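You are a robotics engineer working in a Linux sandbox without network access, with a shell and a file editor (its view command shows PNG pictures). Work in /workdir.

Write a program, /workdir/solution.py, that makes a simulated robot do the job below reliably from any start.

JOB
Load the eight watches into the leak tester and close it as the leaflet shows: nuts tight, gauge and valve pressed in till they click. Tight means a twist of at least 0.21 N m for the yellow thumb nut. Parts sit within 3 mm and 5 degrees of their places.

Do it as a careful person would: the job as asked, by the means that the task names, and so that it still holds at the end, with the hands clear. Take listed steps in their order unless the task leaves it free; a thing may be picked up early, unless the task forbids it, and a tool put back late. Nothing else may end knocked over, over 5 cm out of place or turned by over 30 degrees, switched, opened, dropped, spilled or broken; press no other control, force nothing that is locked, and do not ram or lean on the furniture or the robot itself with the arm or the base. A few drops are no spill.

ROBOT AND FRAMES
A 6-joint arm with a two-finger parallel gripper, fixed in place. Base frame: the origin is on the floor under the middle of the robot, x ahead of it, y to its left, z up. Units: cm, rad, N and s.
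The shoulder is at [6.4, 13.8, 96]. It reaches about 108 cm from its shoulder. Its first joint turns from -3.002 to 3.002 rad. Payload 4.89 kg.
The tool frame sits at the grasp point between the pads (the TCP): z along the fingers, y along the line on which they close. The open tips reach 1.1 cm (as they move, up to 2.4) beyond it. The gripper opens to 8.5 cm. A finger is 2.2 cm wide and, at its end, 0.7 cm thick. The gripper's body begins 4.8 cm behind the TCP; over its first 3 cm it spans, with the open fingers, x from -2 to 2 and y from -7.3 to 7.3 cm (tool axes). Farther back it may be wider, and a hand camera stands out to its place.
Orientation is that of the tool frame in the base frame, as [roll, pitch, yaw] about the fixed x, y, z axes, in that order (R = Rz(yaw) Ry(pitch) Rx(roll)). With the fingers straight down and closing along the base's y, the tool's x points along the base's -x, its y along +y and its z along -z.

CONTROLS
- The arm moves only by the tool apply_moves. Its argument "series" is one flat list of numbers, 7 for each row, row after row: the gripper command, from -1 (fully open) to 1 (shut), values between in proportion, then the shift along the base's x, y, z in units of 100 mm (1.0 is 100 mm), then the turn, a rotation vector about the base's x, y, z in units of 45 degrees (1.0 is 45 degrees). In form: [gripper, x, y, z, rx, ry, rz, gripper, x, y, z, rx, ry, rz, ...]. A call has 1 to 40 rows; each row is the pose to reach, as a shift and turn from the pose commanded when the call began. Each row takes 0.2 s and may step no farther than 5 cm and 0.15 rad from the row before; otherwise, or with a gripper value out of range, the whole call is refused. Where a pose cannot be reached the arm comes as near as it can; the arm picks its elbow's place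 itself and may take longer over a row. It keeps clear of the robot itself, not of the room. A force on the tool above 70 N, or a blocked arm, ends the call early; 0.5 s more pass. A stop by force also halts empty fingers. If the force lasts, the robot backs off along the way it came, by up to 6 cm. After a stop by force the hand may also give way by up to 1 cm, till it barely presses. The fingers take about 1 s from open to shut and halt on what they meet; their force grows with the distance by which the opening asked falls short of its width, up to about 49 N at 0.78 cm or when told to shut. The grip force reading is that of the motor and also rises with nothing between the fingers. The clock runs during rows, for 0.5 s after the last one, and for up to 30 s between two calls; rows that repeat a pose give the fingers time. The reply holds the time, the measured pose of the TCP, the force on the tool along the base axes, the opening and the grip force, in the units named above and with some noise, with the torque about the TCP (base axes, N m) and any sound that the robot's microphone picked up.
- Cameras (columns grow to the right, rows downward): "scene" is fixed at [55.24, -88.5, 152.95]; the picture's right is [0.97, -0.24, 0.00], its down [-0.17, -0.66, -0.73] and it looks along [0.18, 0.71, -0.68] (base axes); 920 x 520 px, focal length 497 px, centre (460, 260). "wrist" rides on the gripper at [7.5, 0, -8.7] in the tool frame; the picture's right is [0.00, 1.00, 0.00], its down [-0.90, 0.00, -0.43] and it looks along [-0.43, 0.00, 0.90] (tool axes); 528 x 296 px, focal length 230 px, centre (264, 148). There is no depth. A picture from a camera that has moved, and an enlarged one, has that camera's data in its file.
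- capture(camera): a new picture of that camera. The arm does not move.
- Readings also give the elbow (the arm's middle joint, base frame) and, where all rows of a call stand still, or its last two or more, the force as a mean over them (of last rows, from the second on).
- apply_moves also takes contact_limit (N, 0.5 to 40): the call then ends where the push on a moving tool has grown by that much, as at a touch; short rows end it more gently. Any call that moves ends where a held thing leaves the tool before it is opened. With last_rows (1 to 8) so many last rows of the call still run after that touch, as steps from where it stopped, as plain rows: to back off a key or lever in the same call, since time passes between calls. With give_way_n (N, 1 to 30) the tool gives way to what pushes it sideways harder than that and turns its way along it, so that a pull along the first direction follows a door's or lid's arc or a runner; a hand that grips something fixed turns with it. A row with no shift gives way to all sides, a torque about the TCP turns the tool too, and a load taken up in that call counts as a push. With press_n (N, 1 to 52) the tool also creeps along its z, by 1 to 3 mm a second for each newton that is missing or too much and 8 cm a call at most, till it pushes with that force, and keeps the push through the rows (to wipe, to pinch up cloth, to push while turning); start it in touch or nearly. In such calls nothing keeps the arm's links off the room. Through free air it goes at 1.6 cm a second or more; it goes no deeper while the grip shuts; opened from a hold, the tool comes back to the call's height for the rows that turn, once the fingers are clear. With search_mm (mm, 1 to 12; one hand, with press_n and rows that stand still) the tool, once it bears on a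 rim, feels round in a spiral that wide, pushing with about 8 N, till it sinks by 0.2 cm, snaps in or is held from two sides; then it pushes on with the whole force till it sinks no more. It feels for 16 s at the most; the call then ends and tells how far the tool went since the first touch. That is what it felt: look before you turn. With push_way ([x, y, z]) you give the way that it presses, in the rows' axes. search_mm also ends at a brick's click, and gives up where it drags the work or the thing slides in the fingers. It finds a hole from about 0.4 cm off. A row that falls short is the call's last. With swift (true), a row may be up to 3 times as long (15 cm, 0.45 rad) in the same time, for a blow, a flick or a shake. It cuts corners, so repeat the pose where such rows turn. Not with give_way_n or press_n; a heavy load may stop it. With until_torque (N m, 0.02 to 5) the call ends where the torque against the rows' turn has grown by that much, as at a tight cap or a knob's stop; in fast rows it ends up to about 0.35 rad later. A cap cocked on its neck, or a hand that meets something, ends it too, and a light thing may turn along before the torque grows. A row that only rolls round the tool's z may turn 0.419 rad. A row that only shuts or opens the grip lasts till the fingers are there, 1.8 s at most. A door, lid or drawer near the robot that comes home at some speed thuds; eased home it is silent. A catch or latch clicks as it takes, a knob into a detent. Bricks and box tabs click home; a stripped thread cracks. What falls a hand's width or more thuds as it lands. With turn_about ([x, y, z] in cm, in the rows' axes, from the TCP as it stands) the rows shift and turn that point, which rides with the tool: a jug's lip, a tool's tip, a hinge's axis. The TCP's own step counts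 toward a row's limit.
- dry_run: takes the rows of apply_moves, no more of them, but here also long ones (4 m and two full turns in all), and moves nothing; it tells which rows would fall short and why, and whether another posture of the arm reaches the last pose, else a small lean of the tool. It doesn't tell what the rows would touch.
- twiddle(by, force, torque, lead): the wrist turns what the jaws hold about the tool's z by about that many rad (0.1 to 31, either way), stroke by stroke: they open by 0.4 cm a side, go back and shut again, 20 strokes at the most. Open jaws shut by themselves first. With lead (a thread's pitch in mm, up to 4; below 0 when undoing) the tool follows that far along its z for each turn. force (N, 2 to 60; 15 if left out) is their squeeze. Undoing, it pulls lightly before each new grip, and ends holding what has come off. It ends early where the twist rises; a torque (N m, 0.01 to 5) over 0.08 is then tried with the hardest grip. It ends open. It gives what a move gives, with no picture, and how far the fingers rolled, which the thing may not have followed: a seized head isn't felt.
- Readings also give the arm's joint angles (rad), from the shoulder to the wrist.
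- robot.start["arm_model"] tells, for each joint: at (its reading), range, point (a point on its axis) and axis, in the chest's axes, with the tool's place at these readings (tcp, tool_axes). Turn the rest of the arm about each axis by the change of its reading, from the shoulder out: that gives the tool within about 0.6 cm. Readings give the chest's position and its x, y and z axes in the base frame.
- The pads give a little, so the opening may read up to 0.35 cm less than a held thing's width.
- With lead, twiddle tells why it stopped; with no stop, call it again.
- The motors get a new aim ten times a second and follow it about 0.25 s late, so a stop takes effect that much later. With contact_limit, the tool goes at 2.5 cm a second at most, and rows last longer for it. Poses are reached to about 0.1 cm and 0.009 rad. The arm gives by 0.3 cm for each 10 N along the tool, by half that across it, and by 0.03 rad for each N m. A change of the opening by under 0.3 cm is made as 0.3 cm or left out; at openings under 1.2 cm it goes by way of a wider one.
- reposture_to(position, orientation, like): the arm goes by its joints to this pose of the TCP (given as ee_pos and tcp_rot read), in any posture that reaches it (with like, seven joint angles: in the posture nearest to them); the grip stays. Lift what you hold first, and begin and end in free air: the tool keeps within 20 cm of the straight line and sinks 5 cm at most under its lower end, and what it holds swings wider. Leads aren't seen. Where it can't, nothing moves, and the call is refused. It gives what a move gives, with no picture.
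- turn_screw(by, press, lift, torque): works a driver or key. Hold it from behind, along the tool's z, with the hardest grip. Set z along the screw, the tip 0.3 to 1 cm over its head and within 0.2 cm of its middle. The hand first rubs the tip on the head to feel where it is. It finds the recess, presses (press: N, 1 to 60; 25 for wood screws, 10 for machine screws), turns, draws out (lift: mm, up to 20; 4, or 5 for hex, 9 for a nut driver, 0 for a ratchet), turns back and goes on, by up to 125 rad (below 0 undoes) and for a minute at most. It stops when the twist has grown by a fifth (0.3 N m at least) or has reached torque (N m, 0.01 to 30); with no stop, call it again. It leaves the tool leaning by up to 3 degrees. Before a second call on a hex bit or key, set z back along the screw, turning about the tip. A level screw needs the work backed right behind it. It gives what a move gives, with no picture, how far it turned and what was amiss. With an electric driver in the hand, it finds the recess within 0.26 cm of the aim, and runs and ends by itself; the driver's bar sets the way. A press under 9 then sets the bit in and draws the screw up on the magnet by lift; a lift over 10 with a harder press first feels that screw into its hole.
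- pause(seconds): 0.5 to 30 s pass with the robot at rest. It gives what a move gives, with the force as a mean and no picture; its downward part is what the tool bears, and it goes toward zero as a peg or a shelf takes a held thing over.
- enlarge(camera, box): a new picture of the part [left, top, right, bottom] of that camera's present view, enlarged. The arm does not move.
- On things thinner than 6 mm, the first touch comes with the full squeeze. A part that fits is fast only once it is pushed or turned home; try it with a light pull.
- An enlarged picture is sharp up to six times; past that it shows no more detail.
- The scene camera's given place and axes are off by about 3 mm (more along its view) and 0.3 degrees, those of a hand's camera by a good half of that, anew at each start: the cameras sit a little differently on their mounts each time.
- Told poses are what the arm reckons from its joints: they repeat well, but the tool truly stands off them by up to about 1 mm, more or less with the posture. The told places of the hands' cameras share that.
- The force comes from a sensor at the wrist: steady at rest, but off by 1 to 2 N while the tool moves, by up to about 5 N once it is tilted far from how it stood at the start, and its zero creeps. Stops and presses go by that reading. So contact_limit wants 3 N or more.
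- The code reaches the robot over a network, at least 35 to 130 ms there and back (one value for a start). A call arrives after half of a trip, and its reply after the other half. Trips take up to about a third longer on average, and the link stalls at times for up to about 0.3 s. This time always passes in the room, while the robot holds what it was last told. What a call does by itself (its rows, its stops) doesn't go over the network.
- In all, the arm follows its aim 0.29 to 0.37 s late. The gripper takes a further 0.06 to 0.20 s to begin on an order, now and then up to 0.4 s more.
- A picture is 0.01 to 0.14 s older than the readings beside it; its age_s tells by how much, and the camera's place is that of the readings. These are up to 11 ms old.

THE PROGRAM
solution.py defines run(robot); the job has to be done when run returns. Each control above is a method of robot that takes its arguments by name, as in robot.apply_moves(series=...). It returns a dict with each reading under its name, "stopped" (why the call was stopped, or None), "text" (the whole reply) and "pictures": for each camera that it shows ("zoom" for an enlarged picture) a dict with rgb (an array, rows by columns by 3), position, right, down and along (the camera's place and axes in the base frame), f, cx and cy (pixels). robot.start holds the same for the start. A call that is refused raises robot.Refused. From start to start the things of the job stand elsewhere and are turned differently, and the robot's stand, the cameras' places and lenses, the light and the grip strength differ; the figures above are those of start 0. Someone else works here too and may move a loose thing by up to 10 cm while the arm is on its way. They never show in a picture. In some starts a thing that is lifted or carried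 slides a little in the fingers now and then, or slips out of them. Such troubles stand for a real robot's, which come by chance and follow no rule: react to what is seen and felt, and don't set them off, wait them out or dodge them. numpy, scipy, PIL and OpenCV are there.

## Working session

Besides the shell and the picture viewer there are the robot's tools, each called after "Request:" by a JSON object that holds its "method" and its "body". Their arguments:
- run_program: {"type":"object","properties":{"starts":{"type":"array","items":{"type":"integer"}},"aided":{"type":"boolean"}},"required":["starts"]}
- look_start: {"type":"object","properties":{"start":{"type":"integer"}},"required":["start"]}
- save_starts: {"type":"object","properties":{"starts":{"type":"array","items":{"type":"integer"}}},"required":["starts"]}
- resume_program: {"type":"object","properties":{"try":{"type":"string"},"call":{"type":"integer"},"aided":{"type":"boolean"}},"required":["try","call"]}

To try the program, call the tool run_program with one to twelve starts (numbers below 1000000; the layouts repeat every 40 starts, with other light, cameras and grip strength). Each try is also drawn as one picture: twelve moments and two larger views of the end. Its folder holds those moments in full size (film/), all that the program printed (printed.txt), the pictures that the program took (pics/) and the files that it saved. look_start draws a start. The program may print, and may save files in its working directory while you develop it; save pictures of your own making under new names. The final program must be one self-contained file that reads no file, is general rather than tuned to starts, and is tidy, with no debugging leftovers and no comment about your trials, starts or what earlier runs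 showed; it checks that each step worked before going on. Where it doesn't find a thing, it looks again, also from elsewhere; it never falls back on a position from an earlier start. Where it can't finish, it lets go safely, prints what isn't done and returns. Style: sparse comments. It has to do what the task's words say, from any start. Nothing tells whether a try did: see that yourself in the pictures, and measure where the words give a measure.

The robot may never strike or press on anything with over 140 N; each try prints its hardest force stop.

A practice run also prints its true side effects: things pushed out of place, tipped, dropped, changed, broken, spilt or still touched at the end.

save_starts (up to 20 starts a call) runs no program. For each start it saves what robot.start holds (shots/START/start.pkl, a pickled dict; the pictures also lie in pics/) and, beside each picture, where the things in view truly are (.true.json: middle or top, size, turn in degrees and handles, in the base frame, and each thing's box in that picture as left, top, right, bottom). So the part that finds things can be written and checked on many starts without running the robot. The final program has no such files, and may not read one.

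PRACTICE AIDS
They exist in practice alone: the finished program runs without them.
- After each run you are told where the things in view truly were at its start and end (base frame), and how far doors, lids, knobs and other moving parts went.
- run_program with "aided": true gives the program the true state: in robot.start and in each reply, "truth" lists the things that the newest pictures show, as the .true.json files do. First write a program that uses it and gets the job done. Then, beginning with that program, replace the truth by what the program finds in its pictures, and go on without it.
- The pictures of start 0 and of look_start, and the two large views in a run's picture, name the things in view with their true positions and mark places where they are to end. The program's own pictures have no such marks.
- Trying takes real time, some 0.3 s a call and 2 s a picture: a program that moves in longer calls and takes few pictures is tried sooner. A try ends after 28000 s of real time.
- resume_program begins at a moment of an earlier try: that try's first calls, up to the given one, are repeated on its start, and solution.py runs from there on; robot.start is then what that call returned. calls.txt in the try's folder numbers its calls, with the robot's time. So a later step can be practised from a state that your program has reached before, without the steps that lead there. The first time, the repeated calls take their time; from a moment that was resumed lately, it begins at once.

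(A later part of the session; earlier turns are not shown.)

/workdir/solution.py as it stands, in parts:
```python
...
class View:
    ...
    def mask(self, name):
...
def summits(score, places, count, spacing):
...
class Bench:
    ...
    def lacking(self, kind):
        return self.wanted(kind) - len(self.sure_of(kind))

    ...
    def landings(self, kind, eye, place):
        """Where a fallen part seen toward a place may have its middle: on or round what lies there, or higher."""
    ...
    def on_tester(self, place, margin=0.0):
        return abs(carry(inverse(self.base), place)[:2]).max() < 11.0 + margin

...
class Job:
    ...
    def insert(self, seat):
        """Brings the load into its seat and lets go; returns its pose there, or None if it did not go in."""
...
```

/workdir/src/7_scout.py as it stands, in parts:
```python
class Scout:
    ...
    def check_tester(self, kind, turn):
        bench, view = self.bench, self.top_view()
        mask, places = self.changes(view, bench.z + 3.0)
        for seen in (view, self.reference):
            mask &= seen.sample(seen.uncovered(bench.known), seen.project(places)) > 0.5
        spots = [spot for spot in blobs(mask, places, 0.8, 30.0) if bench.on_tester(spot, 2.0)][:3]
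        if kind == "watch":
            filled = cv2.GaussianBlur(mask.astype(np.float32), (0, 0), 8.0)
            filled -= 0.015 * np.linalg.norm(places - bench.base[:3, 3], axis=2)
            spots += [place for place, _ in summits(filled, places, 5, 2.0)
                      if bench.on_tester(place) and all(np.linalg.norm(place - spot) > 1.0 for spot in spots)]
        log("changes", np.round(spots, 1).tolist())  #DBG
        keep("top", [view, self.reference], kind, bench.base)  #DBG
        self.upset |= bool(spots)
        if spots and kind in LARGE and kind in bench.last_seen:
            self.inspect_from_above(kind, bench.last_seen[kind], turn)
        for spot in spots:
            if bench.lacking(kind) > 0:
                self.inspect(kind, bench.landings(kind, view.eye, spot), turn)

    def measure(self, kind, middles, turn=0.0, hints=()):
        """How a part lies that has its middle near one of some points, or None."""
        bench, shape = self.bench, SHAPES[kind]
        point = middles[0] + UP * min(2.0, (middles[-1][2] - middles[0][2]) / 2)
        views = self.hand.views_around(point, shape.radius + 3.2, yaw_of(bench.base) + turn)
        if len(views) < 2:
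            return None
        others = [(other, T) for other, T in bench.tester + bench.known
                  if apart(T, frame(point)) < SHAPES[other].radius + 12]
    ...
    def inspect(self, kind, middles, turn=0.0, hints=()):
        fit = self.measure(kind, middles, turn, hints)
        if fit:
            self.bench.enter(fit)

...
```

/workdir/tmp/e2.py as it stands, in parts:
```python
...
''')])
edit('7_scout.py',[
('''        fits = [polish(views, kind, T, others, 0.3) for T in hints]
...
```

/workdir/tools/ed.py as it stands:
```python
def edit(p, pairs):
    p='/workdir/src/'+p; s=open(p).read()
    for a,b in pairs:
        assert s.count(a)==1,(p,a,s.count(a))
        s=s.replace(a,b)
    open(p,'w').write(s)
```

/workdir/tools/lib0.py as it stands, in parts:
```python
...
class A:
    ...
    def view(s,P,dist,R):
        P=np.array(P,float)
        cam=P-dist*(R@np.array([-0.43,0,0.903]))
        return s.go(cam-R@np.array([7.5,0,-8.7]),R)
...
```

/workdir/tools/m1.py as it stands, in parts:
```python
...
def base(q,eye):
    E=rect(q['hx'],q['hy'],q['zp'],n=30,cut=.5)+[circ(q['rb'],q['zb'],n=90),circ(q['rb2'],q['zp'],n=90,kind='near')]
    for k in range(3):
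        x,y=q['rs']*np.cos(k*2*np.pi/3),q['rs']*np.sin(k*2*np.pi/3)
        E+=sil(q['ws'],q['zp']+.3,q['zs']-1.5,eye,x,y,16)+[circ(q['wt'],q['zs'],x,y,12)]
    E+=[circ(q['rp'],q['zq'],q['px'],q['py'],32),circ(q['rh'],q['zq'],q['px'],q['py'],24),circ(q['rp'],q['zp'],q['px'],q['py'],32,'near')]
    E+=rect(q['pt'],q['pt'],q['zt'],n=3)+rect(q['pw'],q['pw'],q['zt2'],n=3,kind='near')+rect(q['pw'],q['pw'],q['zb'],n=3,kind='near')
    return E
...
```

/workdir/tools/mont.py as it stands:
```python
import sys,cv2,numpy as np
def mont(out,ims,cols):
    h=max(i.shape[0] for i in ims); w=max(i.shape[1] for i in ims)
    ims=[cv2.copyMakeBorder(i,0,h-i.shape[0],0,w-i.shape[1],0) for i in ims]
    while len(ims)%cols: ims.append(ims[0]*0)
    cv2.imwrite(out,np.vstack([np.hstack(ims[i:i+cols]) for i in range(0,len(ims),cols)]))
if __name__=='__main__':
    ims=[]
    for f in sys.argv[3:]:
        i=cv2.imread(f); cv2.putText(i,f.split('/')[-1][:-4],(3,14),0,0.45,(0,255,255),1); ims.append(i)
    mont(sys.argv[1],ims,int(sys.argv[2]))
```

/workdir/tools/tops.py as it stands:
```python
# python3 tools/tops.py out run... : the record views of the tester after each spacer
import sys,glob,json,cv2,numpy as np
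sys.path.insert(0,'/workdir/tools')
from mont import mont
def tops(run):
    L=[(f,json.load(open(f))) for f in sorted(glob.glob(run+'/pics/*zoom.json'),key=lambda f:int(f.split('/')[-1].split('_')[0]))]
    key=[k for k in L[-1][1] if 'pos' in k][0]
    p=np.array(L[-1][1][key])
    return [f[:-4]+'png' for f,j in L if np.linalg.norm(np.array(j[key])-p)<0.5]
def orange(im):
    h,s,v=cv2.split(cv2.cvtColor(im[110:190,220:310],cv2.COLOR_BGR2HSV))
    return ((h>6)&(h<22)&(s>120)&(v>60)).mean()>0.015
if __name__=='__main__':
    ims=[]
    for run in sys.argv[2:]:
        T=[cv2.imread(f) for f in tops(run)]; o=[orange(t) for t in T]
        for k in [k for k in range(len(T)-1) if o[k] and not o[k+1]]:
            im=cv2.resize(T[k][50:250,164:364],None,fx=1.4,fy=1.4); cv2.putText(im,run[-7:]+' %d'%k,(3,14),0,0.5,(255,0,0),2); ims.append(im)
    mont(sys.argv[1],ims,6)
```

Request:
{"method": "run_program", "body": {"starts": [510,511,512,513,514,515,516,517]}}

```text
start 510: the program ran to its end; ended at 1324 s after 623 calls; force stops 0; side effects: none; picture: runs/060_start510/film.png
truly, at the start (base frame, cm): red sealing ring middle [88.8, 39.1, 75.5], turned 4.0 degrees; clear pressure barrel middle [86.5, 16.0, 77.5], turned 129.0 degrees; blue pressure lid middle [94.2, -42.3, 75.7], turned -52.0 degrees; carousel disc middle [67.0, 42.1, 74.8], turned -135.0 degrees; orange spacer middle [59.8, 6.7, 74.6], turned -58.0 degrees; sealed grey watch middle [68.7, -26.1, 74.5], turned -175.0 degrees; sealed grey watch middle [64.9, -33.5, 74.5], turned -104.0 degrees; sealed grey watch middle [60.2, -53.8, 74.5], turned 33.0 degrees; sealed grey watch middle [85.4, -20.8, 74.5], turned 53.0 degrees; carousel disc middle [67.8, 22.0,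 74.8], turned -92.0 degrees; orange spacer middle [65.1, 9.8, 74.6], turned 18.0 degrees; sealed grey watch middle [65.2, -18.4, 74.5], turned -104.0 degrees; sealed grey watch middle [69.3, -48.6, 74.5], turned 140.0 degrees; sealed grey watch middle [75.3, -26.8, 74.5], turned -63.0 degrees; sealed grey watch middle [74.6, -37.6, 74.5], turned -102.0 degrees; yellow thumb nut middle [67.0, -40.3, 74.9], turned -86.0 degrees
truly, at the end (base frame, cm): red sealing ring middle [81.0, -3.4, 75.8], turned -26.0 degrees; clear pressure barrel middle [81.0, -3.5, 79.6], turned 101.0 degrees; blue pressure lid middle [82.6, -3.6, 84.3], turned -90.0 degrees; carousel disc middle [81.0, -3.6, 77.6], turned 180.0 degrees; carousel disc middle [81.1, -3.5, 80.4], turned -91.0 degrees; yellow thumb nut middle [67.0, -40.3, 74.9], turned -86.0 degrees; yellow thumb nut middle [75.5, -44.8, 74.9], turned -136.0 degrees; yellow thumb nut middle [71.7, -19.0, 74.9], turned 11.0 degrees; pressure gauge middle [66.0, -3.3, 75.5], turned 126.0 degrees; red relief valve middle [94.3, -16.8, 74.9], turned 48.0 degrees; fitting holder middle [62.5, -9.5, 74.9], turned -90.0 degrees; leaflet middle [112.5, -2.3, 87.3], turned -97.0 degrees

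start 511: the program ran to its end; ended at 988 s after 508 calls; force stops 0; side effects: none; picture: runs/060_start511/film.png
truly, at the start (base frame, cm): red sealing ring middle [89.8, 33.4, 75.5], turned -10.0 degrees; clear pressure barrel middle [78.9, 14.8, 77.5], turned 2.0 degrees; blue pressure lid middle [83.9, -36.0, 75.7], turned -94.0 degrees; carousel disc middle [62.0, 38.6, 74.8], turned -138.0 degrees; orange spacer middle [54.7, 2.6, 74.6], turned 83.0 degrees; sealed grey watch middle [87.5, -50.3, 74.5], turned 79.0 degrees; sealed grey watch middle [57.6, -30.4, 74.5], turned 175.0 degrees; sealed grey watch middle [57.9, -39.7, 74.5], turned -81.0 degrees; sealed grey watch middle [80.9, -54.5, 74.5], turned 109.0 degrees; carousel disc middle [60.4, 17.2, 74.8], turned -129.0 degrees; orange spacer middle [60.5, 2.7, 74.6], turned -175.0 degrees; sealed grey watch middle [64.3, -25.5, 74.5], turned -104.0 degrees; sealed grey watch middle [63.1, -32.1, 74.5], turned -96.0 degrees; sealed grey watch middle [67.6, -38.2, 74.5], turned -14.0 degrees; sealed grey watch middle [64.1, -45.1, 74.5], turned -108.0 degrees; yellow thumb nut middle [70.9, -29.8, 74.9], turned -93.0 degrees
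truly, at the end (base frame, cm): red sealing ring middle [76.1, -8.4, 75.8], turned -40.0 degrees; clear pressure barrel middle [76.0, -8.5, 79.6], turned -24.0 degrees; blue pressure lid middle [77.5, -8.5, 84.3], turned -91.0 degrees; carousel disc middle [76.1, -8.5, 77.6], turned 179.0 degrees; sealed grey watch middle [72.2, -8.4, 80.5], turned 179.0 degrees; sealed grey watch middle [72.2, -8.5, 77.8], turned 179.0 degrees; carousel disc middle [76.0, -8.5, 80.4], turned -91.0 degrees; sealed grey watch middle [76.1, -12.4, 77.7], turned -90.0 degrees; yellow thumb nut middle [70.9, -29.8, 74.9], turned -93.0 degrees; yellow thumb nut middle [67.5, -62.4, 74.9], turned -175.0 degrees; yellow thumb nut middle [53.6, -64.9, 74.9], turned 49.0 degrees; pressure gauge middle [53.4, -21.3, 75.5], turned 143.0 degrees; red relief valve middle [62.3, -19.1, 74.9], turned -65.0 degrees; fitting holder middle [56.9, -13.6, 74.9], turned -85.0 degrees; leaflet middle [109.2, -2.2, 87.3], turned -90.0 degrees

start 512: the program ran to its end; ended at 925 s after 491 calls; force stops 0; side effects: none; picture: runs/060_start512/film.png
truly, at the start (base frame, cm): red sealing ring middle [75.5, 24.1, 75.5], turned 16.0 degrees; clear pressure barrel middle [80.4, 3.8, 77.5], turned -96.0 degrees; blue pressure lid middle [89.5, -56.4, 75.7], turned -76.0 degrees; carousel disc middle [54.7, 27.5, 74.8], turned 146.0 degrees; orange spacer middle [57.5, -19.8, 74.6], turned 176.0 degrees; sealed grey watch middle [52.3, -11.7, 74.5], turned -33.0 degrees; sealed grey watch middle [54.8, -41.4, 74.5], turned -90.0 degrees; sealed grey watch middle [51.8, -33.5, 74.5], turned -78.0 degrees; sealed grey watch middle [53.5, -51.0, 74.5], turned 24.0 degrees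; carousel disc middle [52.4, 2.2, 74.8], turned -131.0 degrees; orange spacer middle [68.9, -34.4, 74.6], turned 143.0 degrees; sealed grey watch middle [74.9, -39.8, 74.5], turned -165.0 degrees; sealed grey watch middle [68.7, -40.5, 74.5], turned 90.0 degrees; sealed grey watch middle [73.3, -52.8, 74.5], turned -23.0 degrees; sealed grey watch middle [60.2, -47.0, 74.5], turned -106.0 degrees; yellow thumb nut middle [52.9, -58.3, 74.9], turned 29.0 degrees
truly, at the end (base frame, cm): red sealing ring middle [71.0, -18.4, 75.8], turned -14.0 degrees; clear pressure barrel middle [71.0, -18.4, 79.6], turned -110.0 degrees; blue pressure lid middle [72.6, -18.5, 84.3], turned -90.0 degrees; carousel disc middle [71.0, -18.5, 77.6], turned 90.0 degrees; carousel disc middle [71.0, -18.5, 80.4], turned -88.0 degrees; yellow thumb nut middle [52.9, -58.3, 74.9], turned 29.0 degrees; yellow thumb nut middle [54.0, -69.7, 74.9], turned -37.0 degrees; yellow thumb nut middle [71.5, -66.6, 74.9], turned 164.0 degrees; pressure gauge middle [67.7, -0.8, 75.8], turned -13.0 degrees; red relief valve middle [57.9, -30.5, 74.9], turned 163.0 degrees; fitting holder middle [52.5, -24.5, 74.9], turned -90.0 degrees; leaflet middle [103.3, -17.3, 87.3], turned -87.0 degrees

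start 513: the program ran to its end; ended at 892 s after 465 calls; force stops 0; side effects: none; picture: runs/060_start513/film.png
truly, at the start (base frame, cm): red sealing ring middle [97.6, 33.2, 75.5], turned 8.0 degrees; clear pressure barrel middle [97.0, 13.5, 77.5], turned 70.0 degrees; blue pressure lid middle [97.9, -41.3, 75.7], turned 89.0 degrees; carousel disc middle [78.0, 36.1, 74.8], turned -67.0 degrees; orange spacer middle [65.2, 0.7, 74.6], turned -5.0 degrees; sealed grey watch middle [89.2, -23.6, 74.5], turned 13.0 degrees; sealed grey watch middle [67.1, -23.8, 74.5], turned 10.0 degrees; sealed grey watch middle [67.0, -58.1, 74.5], turned -167.0 degrees; sealed grey watch middle [82.4, -23.3, 74.5], turned 33.0 degrees; carousel disc middle [76.6, 15.7, 74.8], turned -112.0 degrees; orange spacer middle [70.4, 0.6, 74.6], turned -144.0 degrees; sealed grey watch middle [73.7, -23.5, 74.5], turned -107.0 degrees; sealed grey watch middle [67.9, -35.1, 74.5], turned 95.0 degrees; sealed grey watch middle [68.1, -44.6, 74.5], turned 8.0 degrees; sealed grey watch middle [76.6, -40.3, 74.5], turned -128.0 degrees; yellow thumb nut middle [76.7, -56.1, 74.9], turned -3.0 degrees
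truly, at the end (base frame, cm): red sealing ring middle [86.0, -8.4, 75.8], turned -82.0 degrees; clear pressure barrel middle [86.0, -8.5, 79.6], turned 33.0 degrees; blue pressure lid middle [85.2, -9.8, 84.3], turned 150.0 degrees; carousel disc middle [86.0, -8.6, 77.6], turned -90.0 degrees; sealed grey watch middle [86.1, -12.4, 80.5], turned -90.0 degrees; sealed grey watch middle [86.1, -12.4, 77.8], turned -89.0 degrees; sealed grey watch middle [82.2, -8.5, 80.5], turned 180.0 degrees; carousel disc middle [86.0, -8.5, 80.4], turned -90.0 degrees; sealed grey watch middle [82.1, -8.6, 77.7], turned 180.0 degrees; yellow thumb nut middle [76.7, -56.1, 74.9], turned -3.0 degrees; yellow thumb nut middle [67.5, -51.6, 74.9], turned 83.0 degrees; yellow thumb nut middle [74.5, -47.3, 74.9], turned 94.0 degrees; pressure gauge middle [78.3, -32.6, 75.8], turned 42.0 degrees; red relief valve middle [95.3, -25.6, 74.9], turned -39.0 degrees; fitting holder middle [67.5, -14.5, 74.9], turned -90.0 degrees; leaflet middle [119.0, -9.8, 87.3], turned -92.0 degrees

start 514: the program ran to its end; ended at 1436 s after 688 calls; force stops 0; side effects: none; picture: runs/060_start514/film.png
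truly, at the start (base frame, cm): red sealing ring middle [79.5, 50.2, 75.5], turned 11.0 degrees; clear pressure barrel middle [80.5, 30.0, 77.5], turned 3.0 degrees; blue pressure lid middle [79.7, -18.3, 75.7], turned 166.0 degrees; carousel disc middle [57.1, 51.6, 74.8], turned -29.0 degrees; orange spacer middle [53.8, 15.2, 74.6], turned -58.0 degrees; sealed grey watch middle [50.9, -10.0, 74.5], turned -97.0 degrees; sealed grey watch middle [62.0, -19.4, 74.5], turned -143.0 degrees; sealed grey watch middle [51.9, -44.6, 74.5], turned 174.0 degrees; sealed grey watch middle [77.6, -48.0, 74.5], turned 109.0 degrees; carousel disc middle [61.1, 27.5, 74.8], turned -74.0 degrees; orange spacer middle [47.1, 9.5, 74.6], turned -163.0 degrees; sealed grey watch middle [63.4, -11.2, 74.5], turned -103.0 degrees; sealed grey watch middle [48.7, -22.4, 74.5], turned 56.0 degrees; sealed grey watch middle [74.2, -36.1, 74.5], turned 139.0 degrees; sealed grey watch middle [57.6, -33.5, 74.5], turned -66.0 degrees; yellow thumb nut middle [55.2, -26.8, 74.9], turned -123.0 degrees
truly, at the end (base frame, cm): red sealing ring middle [71.1, 6.6, 75.8], turned -19.0 degrees; clear pressure barrel middle [71.0, 6.5, 79.6], turned -12.0 degrees; blue pressure lid middle [70.2, 5.1, 84.3], turned 150.0 degrees; carousel disc middle [71.1, 6.5, 80.4], turned -90.0 degrees; sealed grey watch middle [71.1, 2.6, 77.8], turned -90.0 degrees; carousel disc middle [71.1, 6.5, 77.6], turned -90.0 degrees; yellow thumb nut middle [55.2, -26.8, 74.9], turned -123.0 degrees; yellow thumb nut middle [66.5, -37.3, 74.9], turned -133.0 degrees; yellow thumb nut middle [59.6, -46.0, 74.9], turned -157.0 degrees; pressure gauge middle [48.4, -15.6, 75.8], turned 1.0 degrees; red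 relief valve middle [58.7, -13.9, 74.9], turned -141.0 degrees; fitting holder middle [52.5, 0.5, 74.9], turned -90.0 degrees; leaflet middle [104.7, 15.4, 87.3], turned -94.0 degrees
A disc slipped out of the fingers.
A watch slipped out of the fingers.

start 515: the program ran to its end; ended at 900 s after 499 calls; force stops 0; side effects: none; picture: runs/060_start515/film.png
truly, at the start (base frame, cm): red sealing ring middle [89.2, 22.9, 75.5], turned 14.0 degrees; clear pressure barrel middle [85.9, 4.2, 77.5], turned 93.0 degrees; blue pressure lid middle [90.5, -40.8, 75.7], turned -100.0 degrees; carousel disc middle [69.1, 29.5, 74.8], turned -178.0 degrees; orange spacer middle [57.6, -19.6, 74.6], turned -154.0 degrees; sealed grey watch middle [83.0, -59.9, 74.5], turned 139.0 degrees; sealed grey watch middle [62.0, -57.6, 74.5], turned 29.0 degrees; sealed grey watch middle [63.5, -48.1, 74.5], turned 62.0 degrees; sealed grey watch middle [61.7, -36.1, 74.5], turned -59.0 degrees; carousel disc middle [68.8, 3.5, 74.8], turned 178.0 degrees; orange spacer middle [64.5, -15.6, 74.6], turned 34.0 degrees; sealed grey watch middle [75.6, -34.1, 74.5], turned -53.0 degrees; sealed grey watch middle [70.2, -41.2, 74.5], turned 61.0 degrees; sealed grey watch middle [75.8, -48.7, 74.5], turned -64.0 degrees; sealed grey watch middle [68.5, -57.6, 74.5], turned -91.0 degrees; yellow thumb nut middle [64.1, -69.2, 74.9], turned 47.0 degrees
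truly, at the end (base frame, cm): red sealing ring middle [81.0, -18.5, 75.8], turned -20.0 degrees; clear pressure barrel middle [81.0, -18.5, 79.6], turned 80.0 degrees; blue pressure lid middle [82.6, -18.5, 84.3], turned -90.0 degrees; carousel disc middle [81.0, -18.5, 77.6], turned 179.0 degrees; carousel disc middle [81.0, -18.5, 80.4], turned 178.0 degrees; sealed grey watch middle [77.1, -18.5, 77.7], turned 180.0 degrees; yellow thumb nut middle [64.1, -69.2, 74.9], turned 47.0 degrees; yellow thumb nut middle [71.4, -72.3, 74.9], turned -6.0 degrees; yellow thumb nut middle [86.7, -66.0, 74.9], turned -3.0 degrees; pressure gauge middle [61.2, -44.7, 75.5], turned 57.0 degrees; red relief valve middle [65.1, -30.5, 74.9], turned -4.0 degrees; fitting holder middle [63.4, -24.2, 74.9], turned -86.0 degrees; leaflet middle [114.9, -23.9, 87.3], turned -89.0 degrees
A watch slipped out of the fingers.

start 516: the program ran to its end; ended at 843 s after 469 calls; force stops 0; side effects: none; picture: runs/060_start516/film.png
truly, at the start (base frame, cm): red sealing ring middle [83.4, 29.7, 75.5], turned 11.0 degrees; clear pressure barrel middle [87.3, 7.1, 77.5], turned 33.0 degrees; blue pressure lid middle [81.5, -40.6, 75.7], turned -38.0 degrees; carousel disc middle [64.4, 34.0, 74.8], turned 14.0 degrees; orange spacer middle [57.1, -10.5, 74.6], turned 42.0 degrees; sealed grey watch middle [63.9, -37.2, 74.5], turned -84.0 degrees; sealed grey watch middle [72.5, -68.0, 74.5], turned 76.0 degrees; sealed grey watch middle [63.6, -64.5, 74.5], turned -110.0 degrees; sealed grey watch middle [56.0, -67.0, 74.5], turned -77.0 degrees; carousel disc middle [64.3, 10.7, 74.8], turned 99.0 degrees; orange spacer middle [69.2, -0.2,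 74.6], turned -167.0 degrees; sealed grey watch middle [64.4, -30.0, 74.5], turned -97.0 degrees; sealed grey watch middle [56.9, -38.6, 74.5], turned -65.0 degrees; sealed grey watch middle [63.7, -44.6, 74.5], turned -86.0 degrees; sealed grey watch middle [56.0, -47.2, 74.5], turned -74.0 degrees; yellow thumb nut middle [56.9, -54.2, 74.9], turned -26.0 degrees
truly, at the end (base frame, cm): red sealing ring middle [76.1, -13.5, 75.8], turned -24.0 degrees; clear pressure barrel middle [76.0, -13.5, 79.6], turned 14.0 degrees; blue pressure lid middle [75.3, -12.2, 84.3], turned 30.0 degrees; carousel disc middle [76.0, -13.6, 77.6], turned 0.0 degrees; carousel disc middle [76.0, -13.5, 80.4], turned 89.0 degrees; yellow thumb nut middle [56.9, -54.2, 74.9], turned -26.0 degrees; yellow thumb nut middle [85.4, -60.7, 74.9], turned -4.0 degrees; yellow thumb nut middle [64.3, -52.7, 74.9], turned -104.0 degrees; pressure gauge middle [58.1, -29.0, 75.8], turned -10.0 degrees; red relief valve middle [56.2, -4.3, 74.9], turned 156.0 degrees; fitting holder middle [57.5, -19.5, 74.9], turned -90.0 degrees; leaflet middle [110.6, -5.2, 87.3], turned -87.0 degrees

start 517: the program ran to its end; ended at 939 s after 502 calls; force stops 0; side effects: none; picture: runs/060_start517/film.png
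truly, at the start (base frame, cm): red sealing ring middle [84.9, 26.4, 75.5], turned 0.0 degrees; clear pressure barrel middle [86.1, 1.7, 77.5], turned -39.0 degrees; blue pressure lid middle [90.0, -43.6, 75.7], turned -109.0 degrees; carousel disc middle [66.7, 26.2, 74.8], turned 74.0 degrees; orange spacer middle [67.5, -22.7, 74.6], turned 110.0 degrees; sealed grey watch middle [61.7, -35.2, 74.5], turned -64.0 degrees; sealed grey watch middle [71.2, -39.0, 74.5], turned 170.0 degrees; sealed grey watch middle [60.2, -45.6, 74.5], turned -98.0 degrees; sealed grey watch middle [61.5, -55.5, 74.5], turned 60.0 degrees; carousel disc middle [66.7, 8.3, 74.8], turned -178.0 degrees; orange spacer middle [60.3, -9.6, 74.6], turned 107.0 degrees; sealed grey watch middle [70.5, -31.9, 74.5], turned 24.0 degrees; sealed grey watch middle [72.9, -48.0, 74.5], turned -151.0 degrees; sealed grey watch middle [74.3, -69.0, 74.5], turned 77.0 degrees; sealed grey watch middle [69.7, -59.5, 74.5], turned -93.0 degrees; yellow thumb nut middle [62.3, -62.1, 74.9], turned 113.0 degrees
truly, at the end (base frame, cm): red sealing ring middle [81.0, -18.5, 75.8], turned -30.0 degrees; clear pressure barrel middle [81.1, -18.5, 79.6], turned -61.0 degrees; blue pressure lid middle [82.6, -18.6, 84.3], turned -90.0 degrees; carousel disc middle [81.0, -18.5, 80.4], turned 89.0 degrees; sealed grey watch middle [81.1, -22.5, 77.7], turned -91.0 degrees; sealed grey watch middle [77.2, -18.5, 77.7], turned 179.0 degrees; carousel disc middle [81.1, -18.6, 77.6], turned 179.0 degrees; sealed grey watch middle [77.2, -18.5, 80.5], turned 179.0 degrees; yellow thumb nut middle [62.3, -62.1, 74.9], turned 113.0 degrees; yellow thumb nut middle [76.6, -60.2, 74.9], turned 82.0 degrees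; yellow thumb nut middle [85.2, -65.4, 74.9], turned -20.0 degrees; pressure gauge middle [59.8, -17.3, 75.5], turned -125.0 degrees; red relief valve middle [62.7, -31.3, 74.9], turned 92.0 degrees; fitting holder middle [62.5, -24.5, 74.9], turned -90.0 degrees; leaflet middle [115.3, -18.4, 87.3], turned -89.0 degrees
A watch slipped out of the fingers.
```

```bash
cd /workdir && cp tmp/final_v14.py solution.py; for r in runs/060_*; do echo "== $r"; awk '/^TESTSTIR/{on=1;s="";print substr($0,1,100)} on&&/^stirred/{s=s" "$2} on&&/^(INSPECT|SEARCH|DOUBT|BARRED|STUCK|DRAG|SLIPPED)/{s=s" "$1} on&&/^plan/{s=s" plan:"substr($2,1,5)($0~/RELAY/?"R":"")} on&&/^plan/&&$2!~/^watch/{print "   "s;on=0}' $r/log.txt | cut -c1-420; done; python3 - <<'E'
import sys,cv2,glob
sys.path.insert(0,'tools')
from mont import mont
from tops import tops,orange
ims=[]
for run in sorted(glob.glob('runs/060_*')):
    T=[cv2.imread(f) for f in tops(run)]; o=[orange(t) for t in T]
    for k in [k for k in range(len(T)-1) if o[k] and not o[k+1]]:
        im=cv2.resize(T[k][50:250,164:364],None,fx=1.2,fy=1.2); cv2.putText(im,run[-3:]+' %d'%k,(3,14),0,0.5,(255,0,0),2); ims.append(im)
mont('tmp/a.png',ims,6)
E
```

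```text
== runs/060_start510
TESTSTIR 6 [81.05 0.36 77.17 y90.1 t0.1] [78.74 0.59 78.06 y121.0 t0.1]
    0.77 0.00 0.03 0.00 INSPECT SEARCH INSPECT INSPECT INSPECT INSPECT INSPECT INSPECT INSPECT INSPECT plan:watchR plan:watch 0.00 0.02 0.00 plan:disc[
TESTSTIR 13 [77.19 -3.60 79.98 y179.8 t0.1] [77.15 -3.57 81.22 y-117.3 t0.4]
    INSPECT plan:barreR
== runs/060_start511
TESTSTIR 6 [79.95 -8.51 77.21 y-0.0 t0.1] [80.18 -6.15 78.42 y31.0 t0.4]
    0.77 0.00 0.03 0.00 INSPECT SEARCH INSPECT plan:watchR plan:watch 0.00 0.02 0.00 plan:disc[
TESTSTIR 13 [75.87 -12.40 80.00 y-91.6 t0.0] [74.52 -12.18 81.09 y-112.6 t0.1]
    0.00 0.74 0.03 0.00 INSPECT plan:watchR plan:watch 0.00 0.00 0.00 plan:lid[8
== runs/060_start512
TESTSTIR 6 [70.99 -22.42 77.19 y-90.1 t0.1] [69.03 -22.78 78.08 y-125.7 t0.1]
    0.00 0.80 0.01 0.01 INSPECT SEARCH INSPECT plan:watchR plan:watch 0.00 0.00 0.02 plan:disc[
TESTSTIR 11 [70.98 -22.36 80.00 y-90.0 t0.0] [73.29 -21.96 81.10 y-39.8 t0.1]
    0.00 0.05 0.68 INSPECT plan:watchR plan:watch 0.00 0.11 0.00 plan:space
== runs/060_start513
TESTSTIR 4 [86.05 -12.41 77.20 y-89.9 t0.1] [83.81 -12.74 77.69 y-131.5 t0.1]
    0.00 0.81 INSPECT SEARCH INSPECT INSPECT INSPECT INSPECT plan:watch 0.00 0.00 plan:watch 0.00 0.00 0.00 plan:space
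TESTSTIR 13 [82.12 -8.45 80.00 y180.0 t0.1] [82.41 -9.96 81.06 y-157.5 t0.1]
    0.07 0.57 0.03 0.02 INSPECT plan:watch 0.00 0.00 0.00 plan:lid[9
== runs/060_start514
TESTSTIR 6 [70.88 2.65 77.17 y-91.6 t0.1] [71.78 1.92 77.65 y-72.9 t0.1]
    0.00 0.69 0.00 0.00 INSPECT plan:watchR SLIPPED SEARCH INSPECT INSPECT INSPECT INSPECT INSPECT INSPECT INSPECT INSPECT plan:watch 0.00 0.00 0.00 plan:disc[
TESTSTIR 11 [67.14 6.49 79.98 y180.0 t0.0] [66.69 5.60 80.48 y-168.6 t0.2]
    0.76 0.00 0.00 INSPECT plan:watchR plan:watch plan:watch 0.00 0.00 0.00 plan:space
== runs/060_start515
TESTSTIR 4 [81.09 -14.58 77.22 y90.1 t0.0] [79.89 -13.23 77.72 y110.6 t0.2]
    0.00 0.87 INSPECT plan:watch 0.00 0.00 plan:watch 0.00 0.00 0.00 plan:space
TESTSTIR 12 [81.05 -14.60 80.01 y89.9 t0.0] [79.55 -14.59 80.74 y126.1 t0.4]
    0.00 0.01 0.77 0.01 INSPECT plan:watchR plan:watch 0.01 0.01 0.06 plan:barre
== runs/060_start516
TESTSTIR 6 [76.01 -17.57 77.20 y-90.1 t0.1] [75.56 -18.17 77.74 y-98.1 t0.3]
    0.01 0.60 0.00 0.00 INSPECT plan:watch 0.00 0.00 0.00 plan:disc[
TESTSTIR 11 [79.94 -13.68 80.00 y-0.2 t0.1] [80.46 -11.92 80.47 y25.0 t0.2]
    0.71 0.00 0.00 INSPECT plan:watch plan:watch 0.00 0.00 0.00 plan:space
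== runs/060_start517
TESTSTIR 4 [81.11 -14.72 77.23 y89.4 t0.1] [82.25 -14.30 77.76 y70.3 t0.2]
    0.00 0.75 INSPECT plan:watchR plan:watch 0.00 0.00 plan:watch 0.00 0.00 0.00 plan:space
TESTSTIR 11 [77.13 -18.55 80.02 y179.8 t0.1] [76.78 -20.06 80.53 y-160.0 t0.1]
    0.74 0.00 0.00 INSPECT plan:watch 0.00 0.00 0.00 plan:space
```

View /workdir/tmp/a.png

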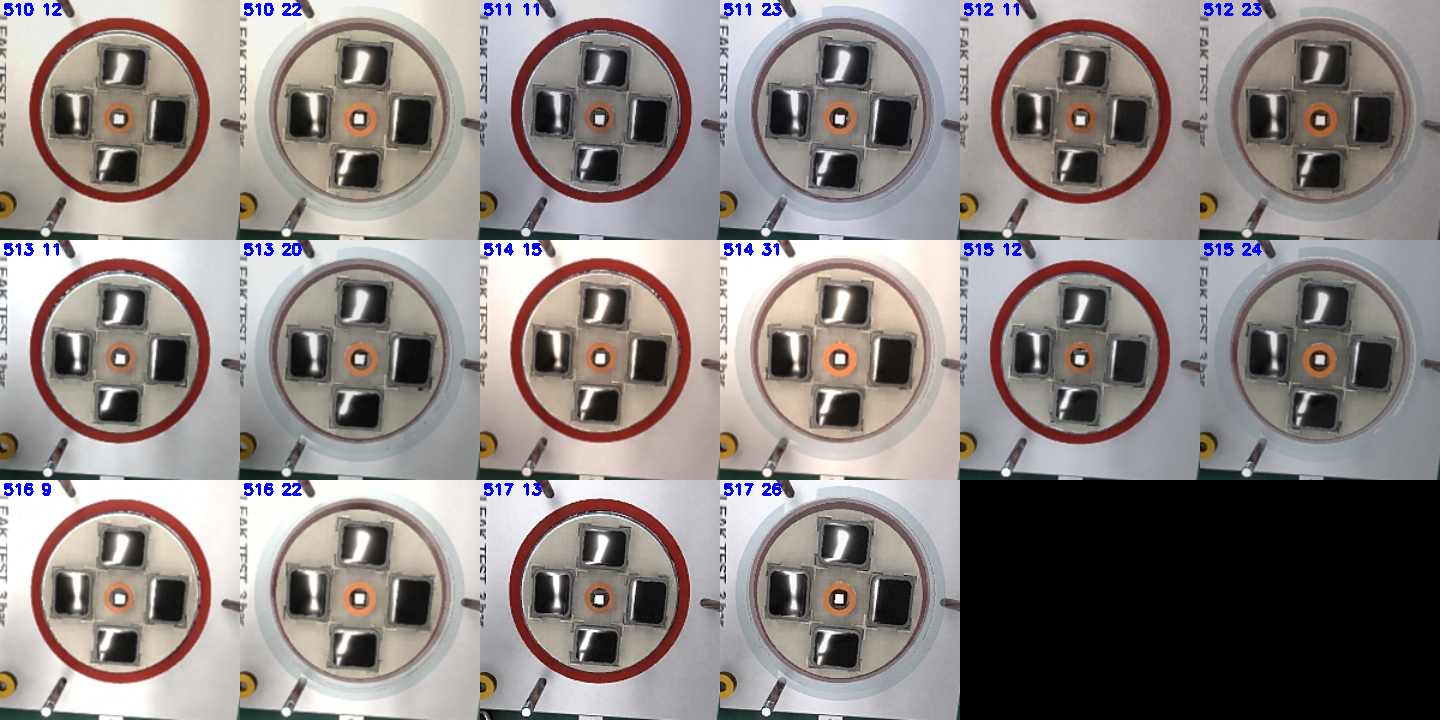

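```bash
cd /workdir && cp -r src tmp/src_v15; grep -v "^  move" runs/060_start510/log.txt | awk '/^TESTSTIR/{on=1} on&&/^(TESTSTIR|INSPECT|SEARCH|changes|plan|placed|stirred)/{print} /^=====/{on=0}' | cut -c1-130 | head -70; grep -v "^  move" runs/060_start514/log.txt | grep -A16 "^SLIPPED watch" | cut -c1-150
```

```text
TESTSTIR 6 [81.05 0.36 77.17 y90.1 t0.1] [78.74 0.59 78.06 y121.0 t0.1]
placed spacer[81.07 -3.62 78.28 y-15.0 t0.5] s0.95 c0.93 n60 [0.07 -0.05 -0.08 y0.0 t0.5]
stirred 0.77
stirred 0.00
stirred 0.03
stirred 0.00
TESTSTIR 13 [77.19 -3.60 79.98 y179.8 t0.1] [77.15 -3.57 81.22 y-117.3 t0.4]
placed barrel[80.83 -3.68 76.25 y-0.0 t1.2] s0.44 c1.00 n181 [-0.18 -0.13 0.19 y0.0 t1.2]
INSPECT [81.  -3.6 79.6] 1 barrel[80.73 -3.52 76.41 y0.0 t2.7] s0.76 c1.00 n692 TRUTH []
plan barrel[80.73 -3.52 76.41 y0.0 t2.7] s0.76 c1.00 n692 RELAY tool [80.38 3.74 84.02 y-180.0 t177.3] cost 0.21 0.8 goal [72.00 2
plan barrel[72.00 20.00 73.96 y-0.0 t0.0] s0.00 c0.00 n0 final tool [70.15 26.90 81.68 y-165.0 t180.0] cost 0.41 0.8 goal [81.01 -
placed barrel[81.06 -3.55 76.08 y-30.0 t0.2] s0.78 c1.00 n151 [0.04 0.03 0.02 y0.0 t0.2]
stirred 0.01
stirred 0.50
stirred 0.01
stirred 0.01
SLIPPED watch [68.83 -5.08 86.81 y107.9 t3.1] 485.2 3.54 0.2 heard: thud
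SEARCH watch 3
changes [[71.9, 2.2, 77.0], [70.9, 2.4, 77.0], [71.5, 0.5, 77.0], [72.2, 4.0, 77.0]]
INSPECT [71.9  2.4 78. ] 2 watch[70.80 2.19 77.26 y-1.3 t180.0] s0.00 c0.00 n0 TRUTH []
INSPECT [70.9  2.6 77.9] 2 watch[70.81 2.17 77.23 y-0.6 t180.0] s0.00 c0.00 n0 TRUTH []
INSPECT [71.4  0.7 78. ] 1 watch[70.83 2.18 77.24 y-1.3 t180.0] s0.00 c0.00 n0 TRUTH []
INSPECT [72.1  4.2 78.5] 3 watch[72.46 6.08 81.72 y-3.6 t57.7] s0.40 c0.92 n178 TRUTH []
INSPECT [65.6 -9.9 74.8] 1 watch[65.68 -9.91 75.03 y-133.1 t179.7] s0.80 c1.00 n144 TRUTH []
INSPECT [45.8 -0.7 74.8] 1 watch[45.66 -2.07 77.72 y179.3 t173.9] s0.29 c0.67 n144 TRUTH []
INSPECT [ 45.5 -15.4  78. ] 1 watch[44.47 -15.82 77.25 y88.1 t75.0] s0.32 c1.00 n220 TRUTH []
INSPECT [77.2 29.8 74.7] 5 watch[77.41 31.42 75.64 y62.7 t162.6] s0.00 c0.00 n0 TRUTH []
disc now True disc[70.83 6.56 76.78 y0.6 t0.1] s0.66 c1.00 n106 same 0.49 [-0.15 0.01 0.00 y2.2 t0.0]
placed watch[71.02 10.48 77.15 y88.7 t1.4] s0.91 c0.94 n100 [0.03 -0.08 -0.02 y-1.9 t1.4]
placed watch[74.87 6.46 77.15 y-0.6 t0.8] s0.96 c1.00 n100 [-0.02 -0.13 -0.02 y-1.2 t0.8]
placed watch[67.06 6.64 77.19 y178.8 t1.1] s0.98 c0.89 n100 [0.02 -0.13 0.02 y-1.8 t1.2]
disc now False disc[70.86 6.58 76.78 y-0.0 t0.0] s0.66 c1.00 n95 same 0.38 [-0.12 0.03 0.01 y-0.6 t0.0]
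```

```bash
cd /workdir && grep -v "^  move" runs/060_start510/log.txt | grep -A22 "^===== upper disc" | cut -c1-140;  grep -v "^  move" runs/060_start510/log.txt | grep -A14 "^===== lid" | cut -c1-140; grep -v "^  move" runs/060_start513/log.txt | grep -A7 -B3 "^SEARCH" | cut -c1-140 | head -12
```

```text
===== upper disc call 182 time 359.8 cpu 27
placed watch[81.07 0.35 76.72 y90.0 t5.0] s0.44 c0.39 n88 [-0.01 -0.03 -0.45 y-0.1 t5.0]
INSPECT [81.   0.4 77.7] 1 watch[81.20 0.22 76.12 y90.2 t0.8] s0.00 c0.00 n0 TRUTH []
placed watch[81.09 -7.59 77.06 y-89.7 t2.1] s0.99 c0.99 n100 [0.16 0.03 -0.12 y0.2 t2.0]
placed watch[77.18 -3.66 77.18 y180.0 t0.5] s0.95 c0.89 n100 [-0.03 0.11 0.00 y-0.1 t0.6]
placed watch[84.98 -3.61 77.19 y0.1 t0.8] s0.94 c1.00 n100 [0.03 -0.07 0.01 y-0.0 t0.8]
SEARCH watch 2
changes [[80.0, -1.0, 77.0], [81.8, -0.1, 77.0], [78.0, 0.3, 77.0], [81.2, -2.0, 77.0], [80.0, 0.9, 77.0]]
INSPECT [80.  -1.1 77.9] 3 watch[78.71 0.54 77.53 y122.3 t0.4] s0.84 c0.98 n294 TRUTH []
INSPECT [81.8 -0.1 77.9] 2 watch[81.34 0.71 77.09 y0.6 t173.6] s0.00 c0.00 n0 TRUTH []
INSPECT [78.2  0.1 79.5] 1 watch[79.42 -0.03 78.85 y32.2 t79.3] s0.35 c0.77 n150 TRUTH []
INSPECT [81.2 -2.  79.4] 3 watch[79.85 -2.87 78.80 y91.3 t124.1] s0.52 c0.93 n85 TRUTH []
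INSPECT [80.1  0.7 79.5] 1 watch[79.50 -0.00 78.82 y33.6 t78.0] s0.32 c0.77 n150 TRUTH []
INSPECT [81.   0.4 79.5] 1 watch[81.96 2.36 78.43 y166.4 t115.2] s0.28 c0.58 n126 TRUTH []
INSPECT [92.9  8.8 74.7] 5 watch[89.71 10.91 82.16 y-148.0 t166.0] s0.00 c0.00 n0 TRUTH []
INSPECT [75.1 59.1 74.9] 1 watch[0.00 0.00 0.00 y0.0 t0.0] s0.00 c0.00 n0 TRUTH []
changes [[81.1, -1.1, 77.0], [82.3, -0.2, 77.0], [80.8, -3.9, 77.0], [82.1, 1.8, 77.0]]
disc now False disc[81.10 -3.64 76.78 y0.8 t0.1] s0.83 c1.00 n76 same 0.46 [0.05 -0.10 0.00 y0.7 t0.0]

plan watch[78.71 0.54 77.53 y122.3 t0.4] s0.84 c0.98 n294 RELAY tool [78.29 1.24 80.12 y122.2 t168.5] cost 2.88 0.8 goal [84.00 -24.00 73.96
close watch[78.69 0.55 77.53 y122.3 t0.3] s0.96 c1.00 n100 was [78.71 0.54 77.53 y122.3 t0.4]
closed 3.89 17.2
gripped watch[78.69 0.62 77.54 y122.5 t0.7] s0.96 c1.00 n71 free [0.00 -0.00 0.00 y0.0 t0.0] in tool [0.06 -0.05 0.00 y-0.2 t0.7]
===== lid call 537 time 1170.0 cpu 183
placed watch[84.84 -3.50 79.98 y0.4 t0.8] s0.94 c1.00 n100 [-0.15 0.12 -0.00 y0.6 t0.7]
placed watch[77.19 -3.48 80.31 y174.2 t7.2] s0.41 c0.94 n100 [0.00 -0.12 0.33 y-5.6 t7.2]
INSPECT [77.2 -3.6 80.5] 1 watch[77.11 -3.76 80.19 y62.4 t5.3] s0.92 c0.96 n297 TRUTH []
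placed watch[80.98 -7.43 79.91 y-90.0 t0.5] s0.85 c1.00 n100 [-0.09 -0.09 -0.07 y0.2 t0.4]
placed watch[80.97 0.34 79.96 y90.4 t1.1] s0.88 c0.94 n100 [0.05 0.13 -0.02 y0.5 t1.0]
disc now False disc[80.96 -3.55 79.58 y-0.2 t0.1] s0.97 c1.00 n72 same 0.36 [-0.13 0.06 0.00 y-0.0 t0.0]

plan watch[77.11 -3.76 80.19 y62.4 t5.3] s0.92 c0.96 n297 RELAY tool [76.77 -3.36 83.14 y153.9 t158.9] cost 3.74 0.25 goal [62.00 6.00 73.96
close watch[77.09 -3.71 80.19 y62.6 t5.2] s0.87 c1.00 n100 was [77.11 -3.76 80.19 y62.4 t5.3]
closed 3.27 16.1
gripped watch[77.04 -3.72 80.18 y62.5 t5.2] s0.90 c1.00 n89 free [0.00 -0.00 -0.00 y0.0 t0.0] in tool [0.06 -0.04 -0.00 y0.3 t0.2]
in hand watch[62.01 5.96 87.22 y62.6 t0.2] s0.94 c1.00 n89 same 0.94 of 0.90 change [0.01 -0.04 -0.03 y0.1 t0.3] 
lowered [-0.01 -0.04 0.03 y0.0 t0.2] [1.4, -0.4, 2.1]
disc now True disc[80.94 -3.57 79.58 y0.3 t0.1] s0.96 c1.00 n93 same 0.39 [-0.15 0.04 0.00 y0.4 t0.0]
placed watch[86.12 -12.50 76.59 y-90.3 t11.1] s0.45 c0.36 n84 [0.09 0.06 -0.61 y-0.4 t11.1]
INSPECT [ 86.1 -12.4  77.8] 1 watch[85.86 -12.40 77.20 y-88.6 t175.4] s0.00 c0.00 n0 TRUTH []
placed watch[89.95 -8.52 77.17 y0.6 t1.2] s0.93 c1.00 n100 [0.00 -0.01 -0.04 y0.5 t1.1]
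SEARCH watch 1
changes [[86.7, -10.1, 77.0], [89.9, -8.6, 77.0], [86.8, -12.5, 77.0], [83.4, -12.8, 77.0], [89.0, -10.4, 77.0], [85.2, -13.8, 77.0]]
INSPECT [ 86.7 -10.   79.1] 3 watch[87.94 -8.96 80.42 y3.8 t111.0] s0.41 c1.00 n174 TRUTH []
INSPECT [89.7 -8.5 79.2] 1 watch[90.72 -8.62 78.26 y-1.8 t52.0] s0.37 c0.97 n200 TRUTH []
INSPECT [ 86.8 -12.3  78.1] 1 watch[87.18 -14.53 77.59 y24.8 t102.0] s0.26 c1.00 n129 TRUTH []
INSPECT [ 83.5 -12.7  78. ] 1 watch[83.78 -12.79 77.57 y48.3 t0.3] s0.84 c0.94 n300 TRUTH []
disc now False disc[86.01 -8.61 76.80 y-0.5 t0.1] s0.77 c1.00 n129 same 0.69 [-0.04 -0.09 -0.00 y-0.6 t0.0]
```

```bash
cd /workdir && python3 - <<'E'
import sys; sys.path.insert(0,'tools')
from ed import edit
edit('7_scout.py',[('''bench.on_tester(spot, 2.0)][:3]
        if kind == "watch":
            filled = cv2.GaussianBlur(mask.astype(np.float32), (0, 0), 8.0)
            filled -= 0.015 * np.linalg.norm(places - bench.base[:3, 3], axis=2)
            spots += [place for place, _ in summits(filled, places, 5, 2.0)
                      if bench.on_tester(place) and all(np.linalg.norm(place - spot) > 1.0 for spot in spots)]
''','''bench.on_tester(spot, 2.0)][:3]
'''),
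('''            if bench.lacking(kind) > 0:
                self.inspect(kind, bench.landings(kind, view.eye, spot), turn)

    def measure''','''            if bench.lacking(kind) > 0:
                self.inspect(kind, bench.landings(kind, view.eye, spot), turn)
        # A watch and the pocket that it has left can merge into one patch.
        filled = cv2.GaussianBlur(mask.astype(np.float32), (0, 0), 8.0)
        filled -= 0.015 * np.linalg.norm(places - bench.base[:3, 3], axis=2)
        for place, _ in summits(filled, places, 5, 2.0) if kind == "watch" else []:
            new = bench.on_tester(place) and all(np.linalg.norm(place - spot) > 1.0 for spot in spots)
            if new and bench.lacking(kind) > 0 and (turn or not bench.fallen):
                self.inspect(kind, bench.landings(kind, view.eye, place), turn)

    def measure''')])
E
sed -n 48,100p src/7_scout.py; python3 build.py final && python3 tools/lint.py; wc -l solution.py; rm -rf tmp/src_v15; cp -r src tmp/src_v15; cp solution.py tmp/final_v15.py; python3 tools/tops.py tmp/a.png runs/054_*
```

```text
        log("map", show(bench.base), hand.level, *["\n   %s r%.2f" % (fit, fit.rank) for fit in sorted(bench.loose, key=lambda f: f.kind)])  #DBG
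        self.record()

    def look_at(self, point, distance, yaw):
        self.hand.face(point, distance, yaw, 0.05)
        view = self.hand.look(point, 0.32 * distance)
        self.bench.add_mat(view)
        self.bench.update(view)
        keep("scout", [view], "base", self.bench.base)  #DBG
        return view

    def top_view(self):
        middle = carry(self.bench.base, UP * 4)
        self.hand.face(middle, 38, yaw_of(self.bench.base) - 1.5, -0.2)
        return self.hand.look(middle, 14.5)

    def changes(self, view, z):
        steps = np.arange(-15.0, 15.0, 0.12)
        places = np.dstack(np.meshgrid(steps, steps, [z - self.bench.z], indexing="ij")) + self.bench.base[:3, 3]
        return changed(view, self.reference, places), places

    def record(self, watches=()):
        """Takes a new picture of the tester to compare with, unless one of some watches has stirred since the last."""
        view = self.top_view()
        for T in watches:
            mask, places = self.changes(view, T[2, 3] + SHAPES["watch"].height)
            log("stirred %.2f" % mask[np.linalg.norm(places[..., :2] - T[:2, 3], axis=2) < 2.2].mean())  #DBG
            self.upset |= mask[np.linalg.norm(places[..., :2] - T[:2, 3], axis=2) < 2.2].mean() > 0.08
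        if not self.upset:
            self.reference = view

    def check_tester(self, kind, turn):
        bench, view = self.bench, self.top_view()
        mask, places = self.changes(view, bench.z + 3.0)
        for seen in (view, self.reference):
            mask &= seen.sample(seen.uncovered(bench.known), seen.project(places)) > 0.5
        spots = [spot for spot in blobs(mask, places, 0.8, 30.0) if bench.on_tester(spot, 2.0)][:3]
        log("changes", np.round(spots, 1).tolist())  #DBG
        keep("top", [view, self.reference], kind, bench.base)  #DBG
        self.upset |= bool(spots)
        if spots and kind in LARGE and kind in bench.last_seen:
            self.inspect_from_above(kind, bench.last_seen[kind], turn)
        for spot in spots:
            if bench.lacking(kind) > 0:
                self.inspect(kind, bench.landings(kind, view.eye, spot), turn)
        # A watch and the pocket that it has left can merge into one patch.
        filled = cv2.GaussianBlur(mask.astype(np.float32), (0, 0), 8.0)
        filled -= 0.015 * np.linalg.norm(places - bench.base[:3, 3], axis=2)
        for place, _ in summits(filled, places, 5, 2.0) if kind == "watch" else []:
            new = bench.on_tester(place) and all(np.linalg.norm(place - spot) > 1.0 for spot in spots)
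            if new and bench.lacking(kind) > 0 and (turn or not bench.fallen):
                self.inspect(kind, bench.landings(kind, view.eye, place), turn)

unused top ['run']
2345 lines; docstrings 75 comments 9 longest 120 over120 0 triple blank 0
2345 solution.py
```

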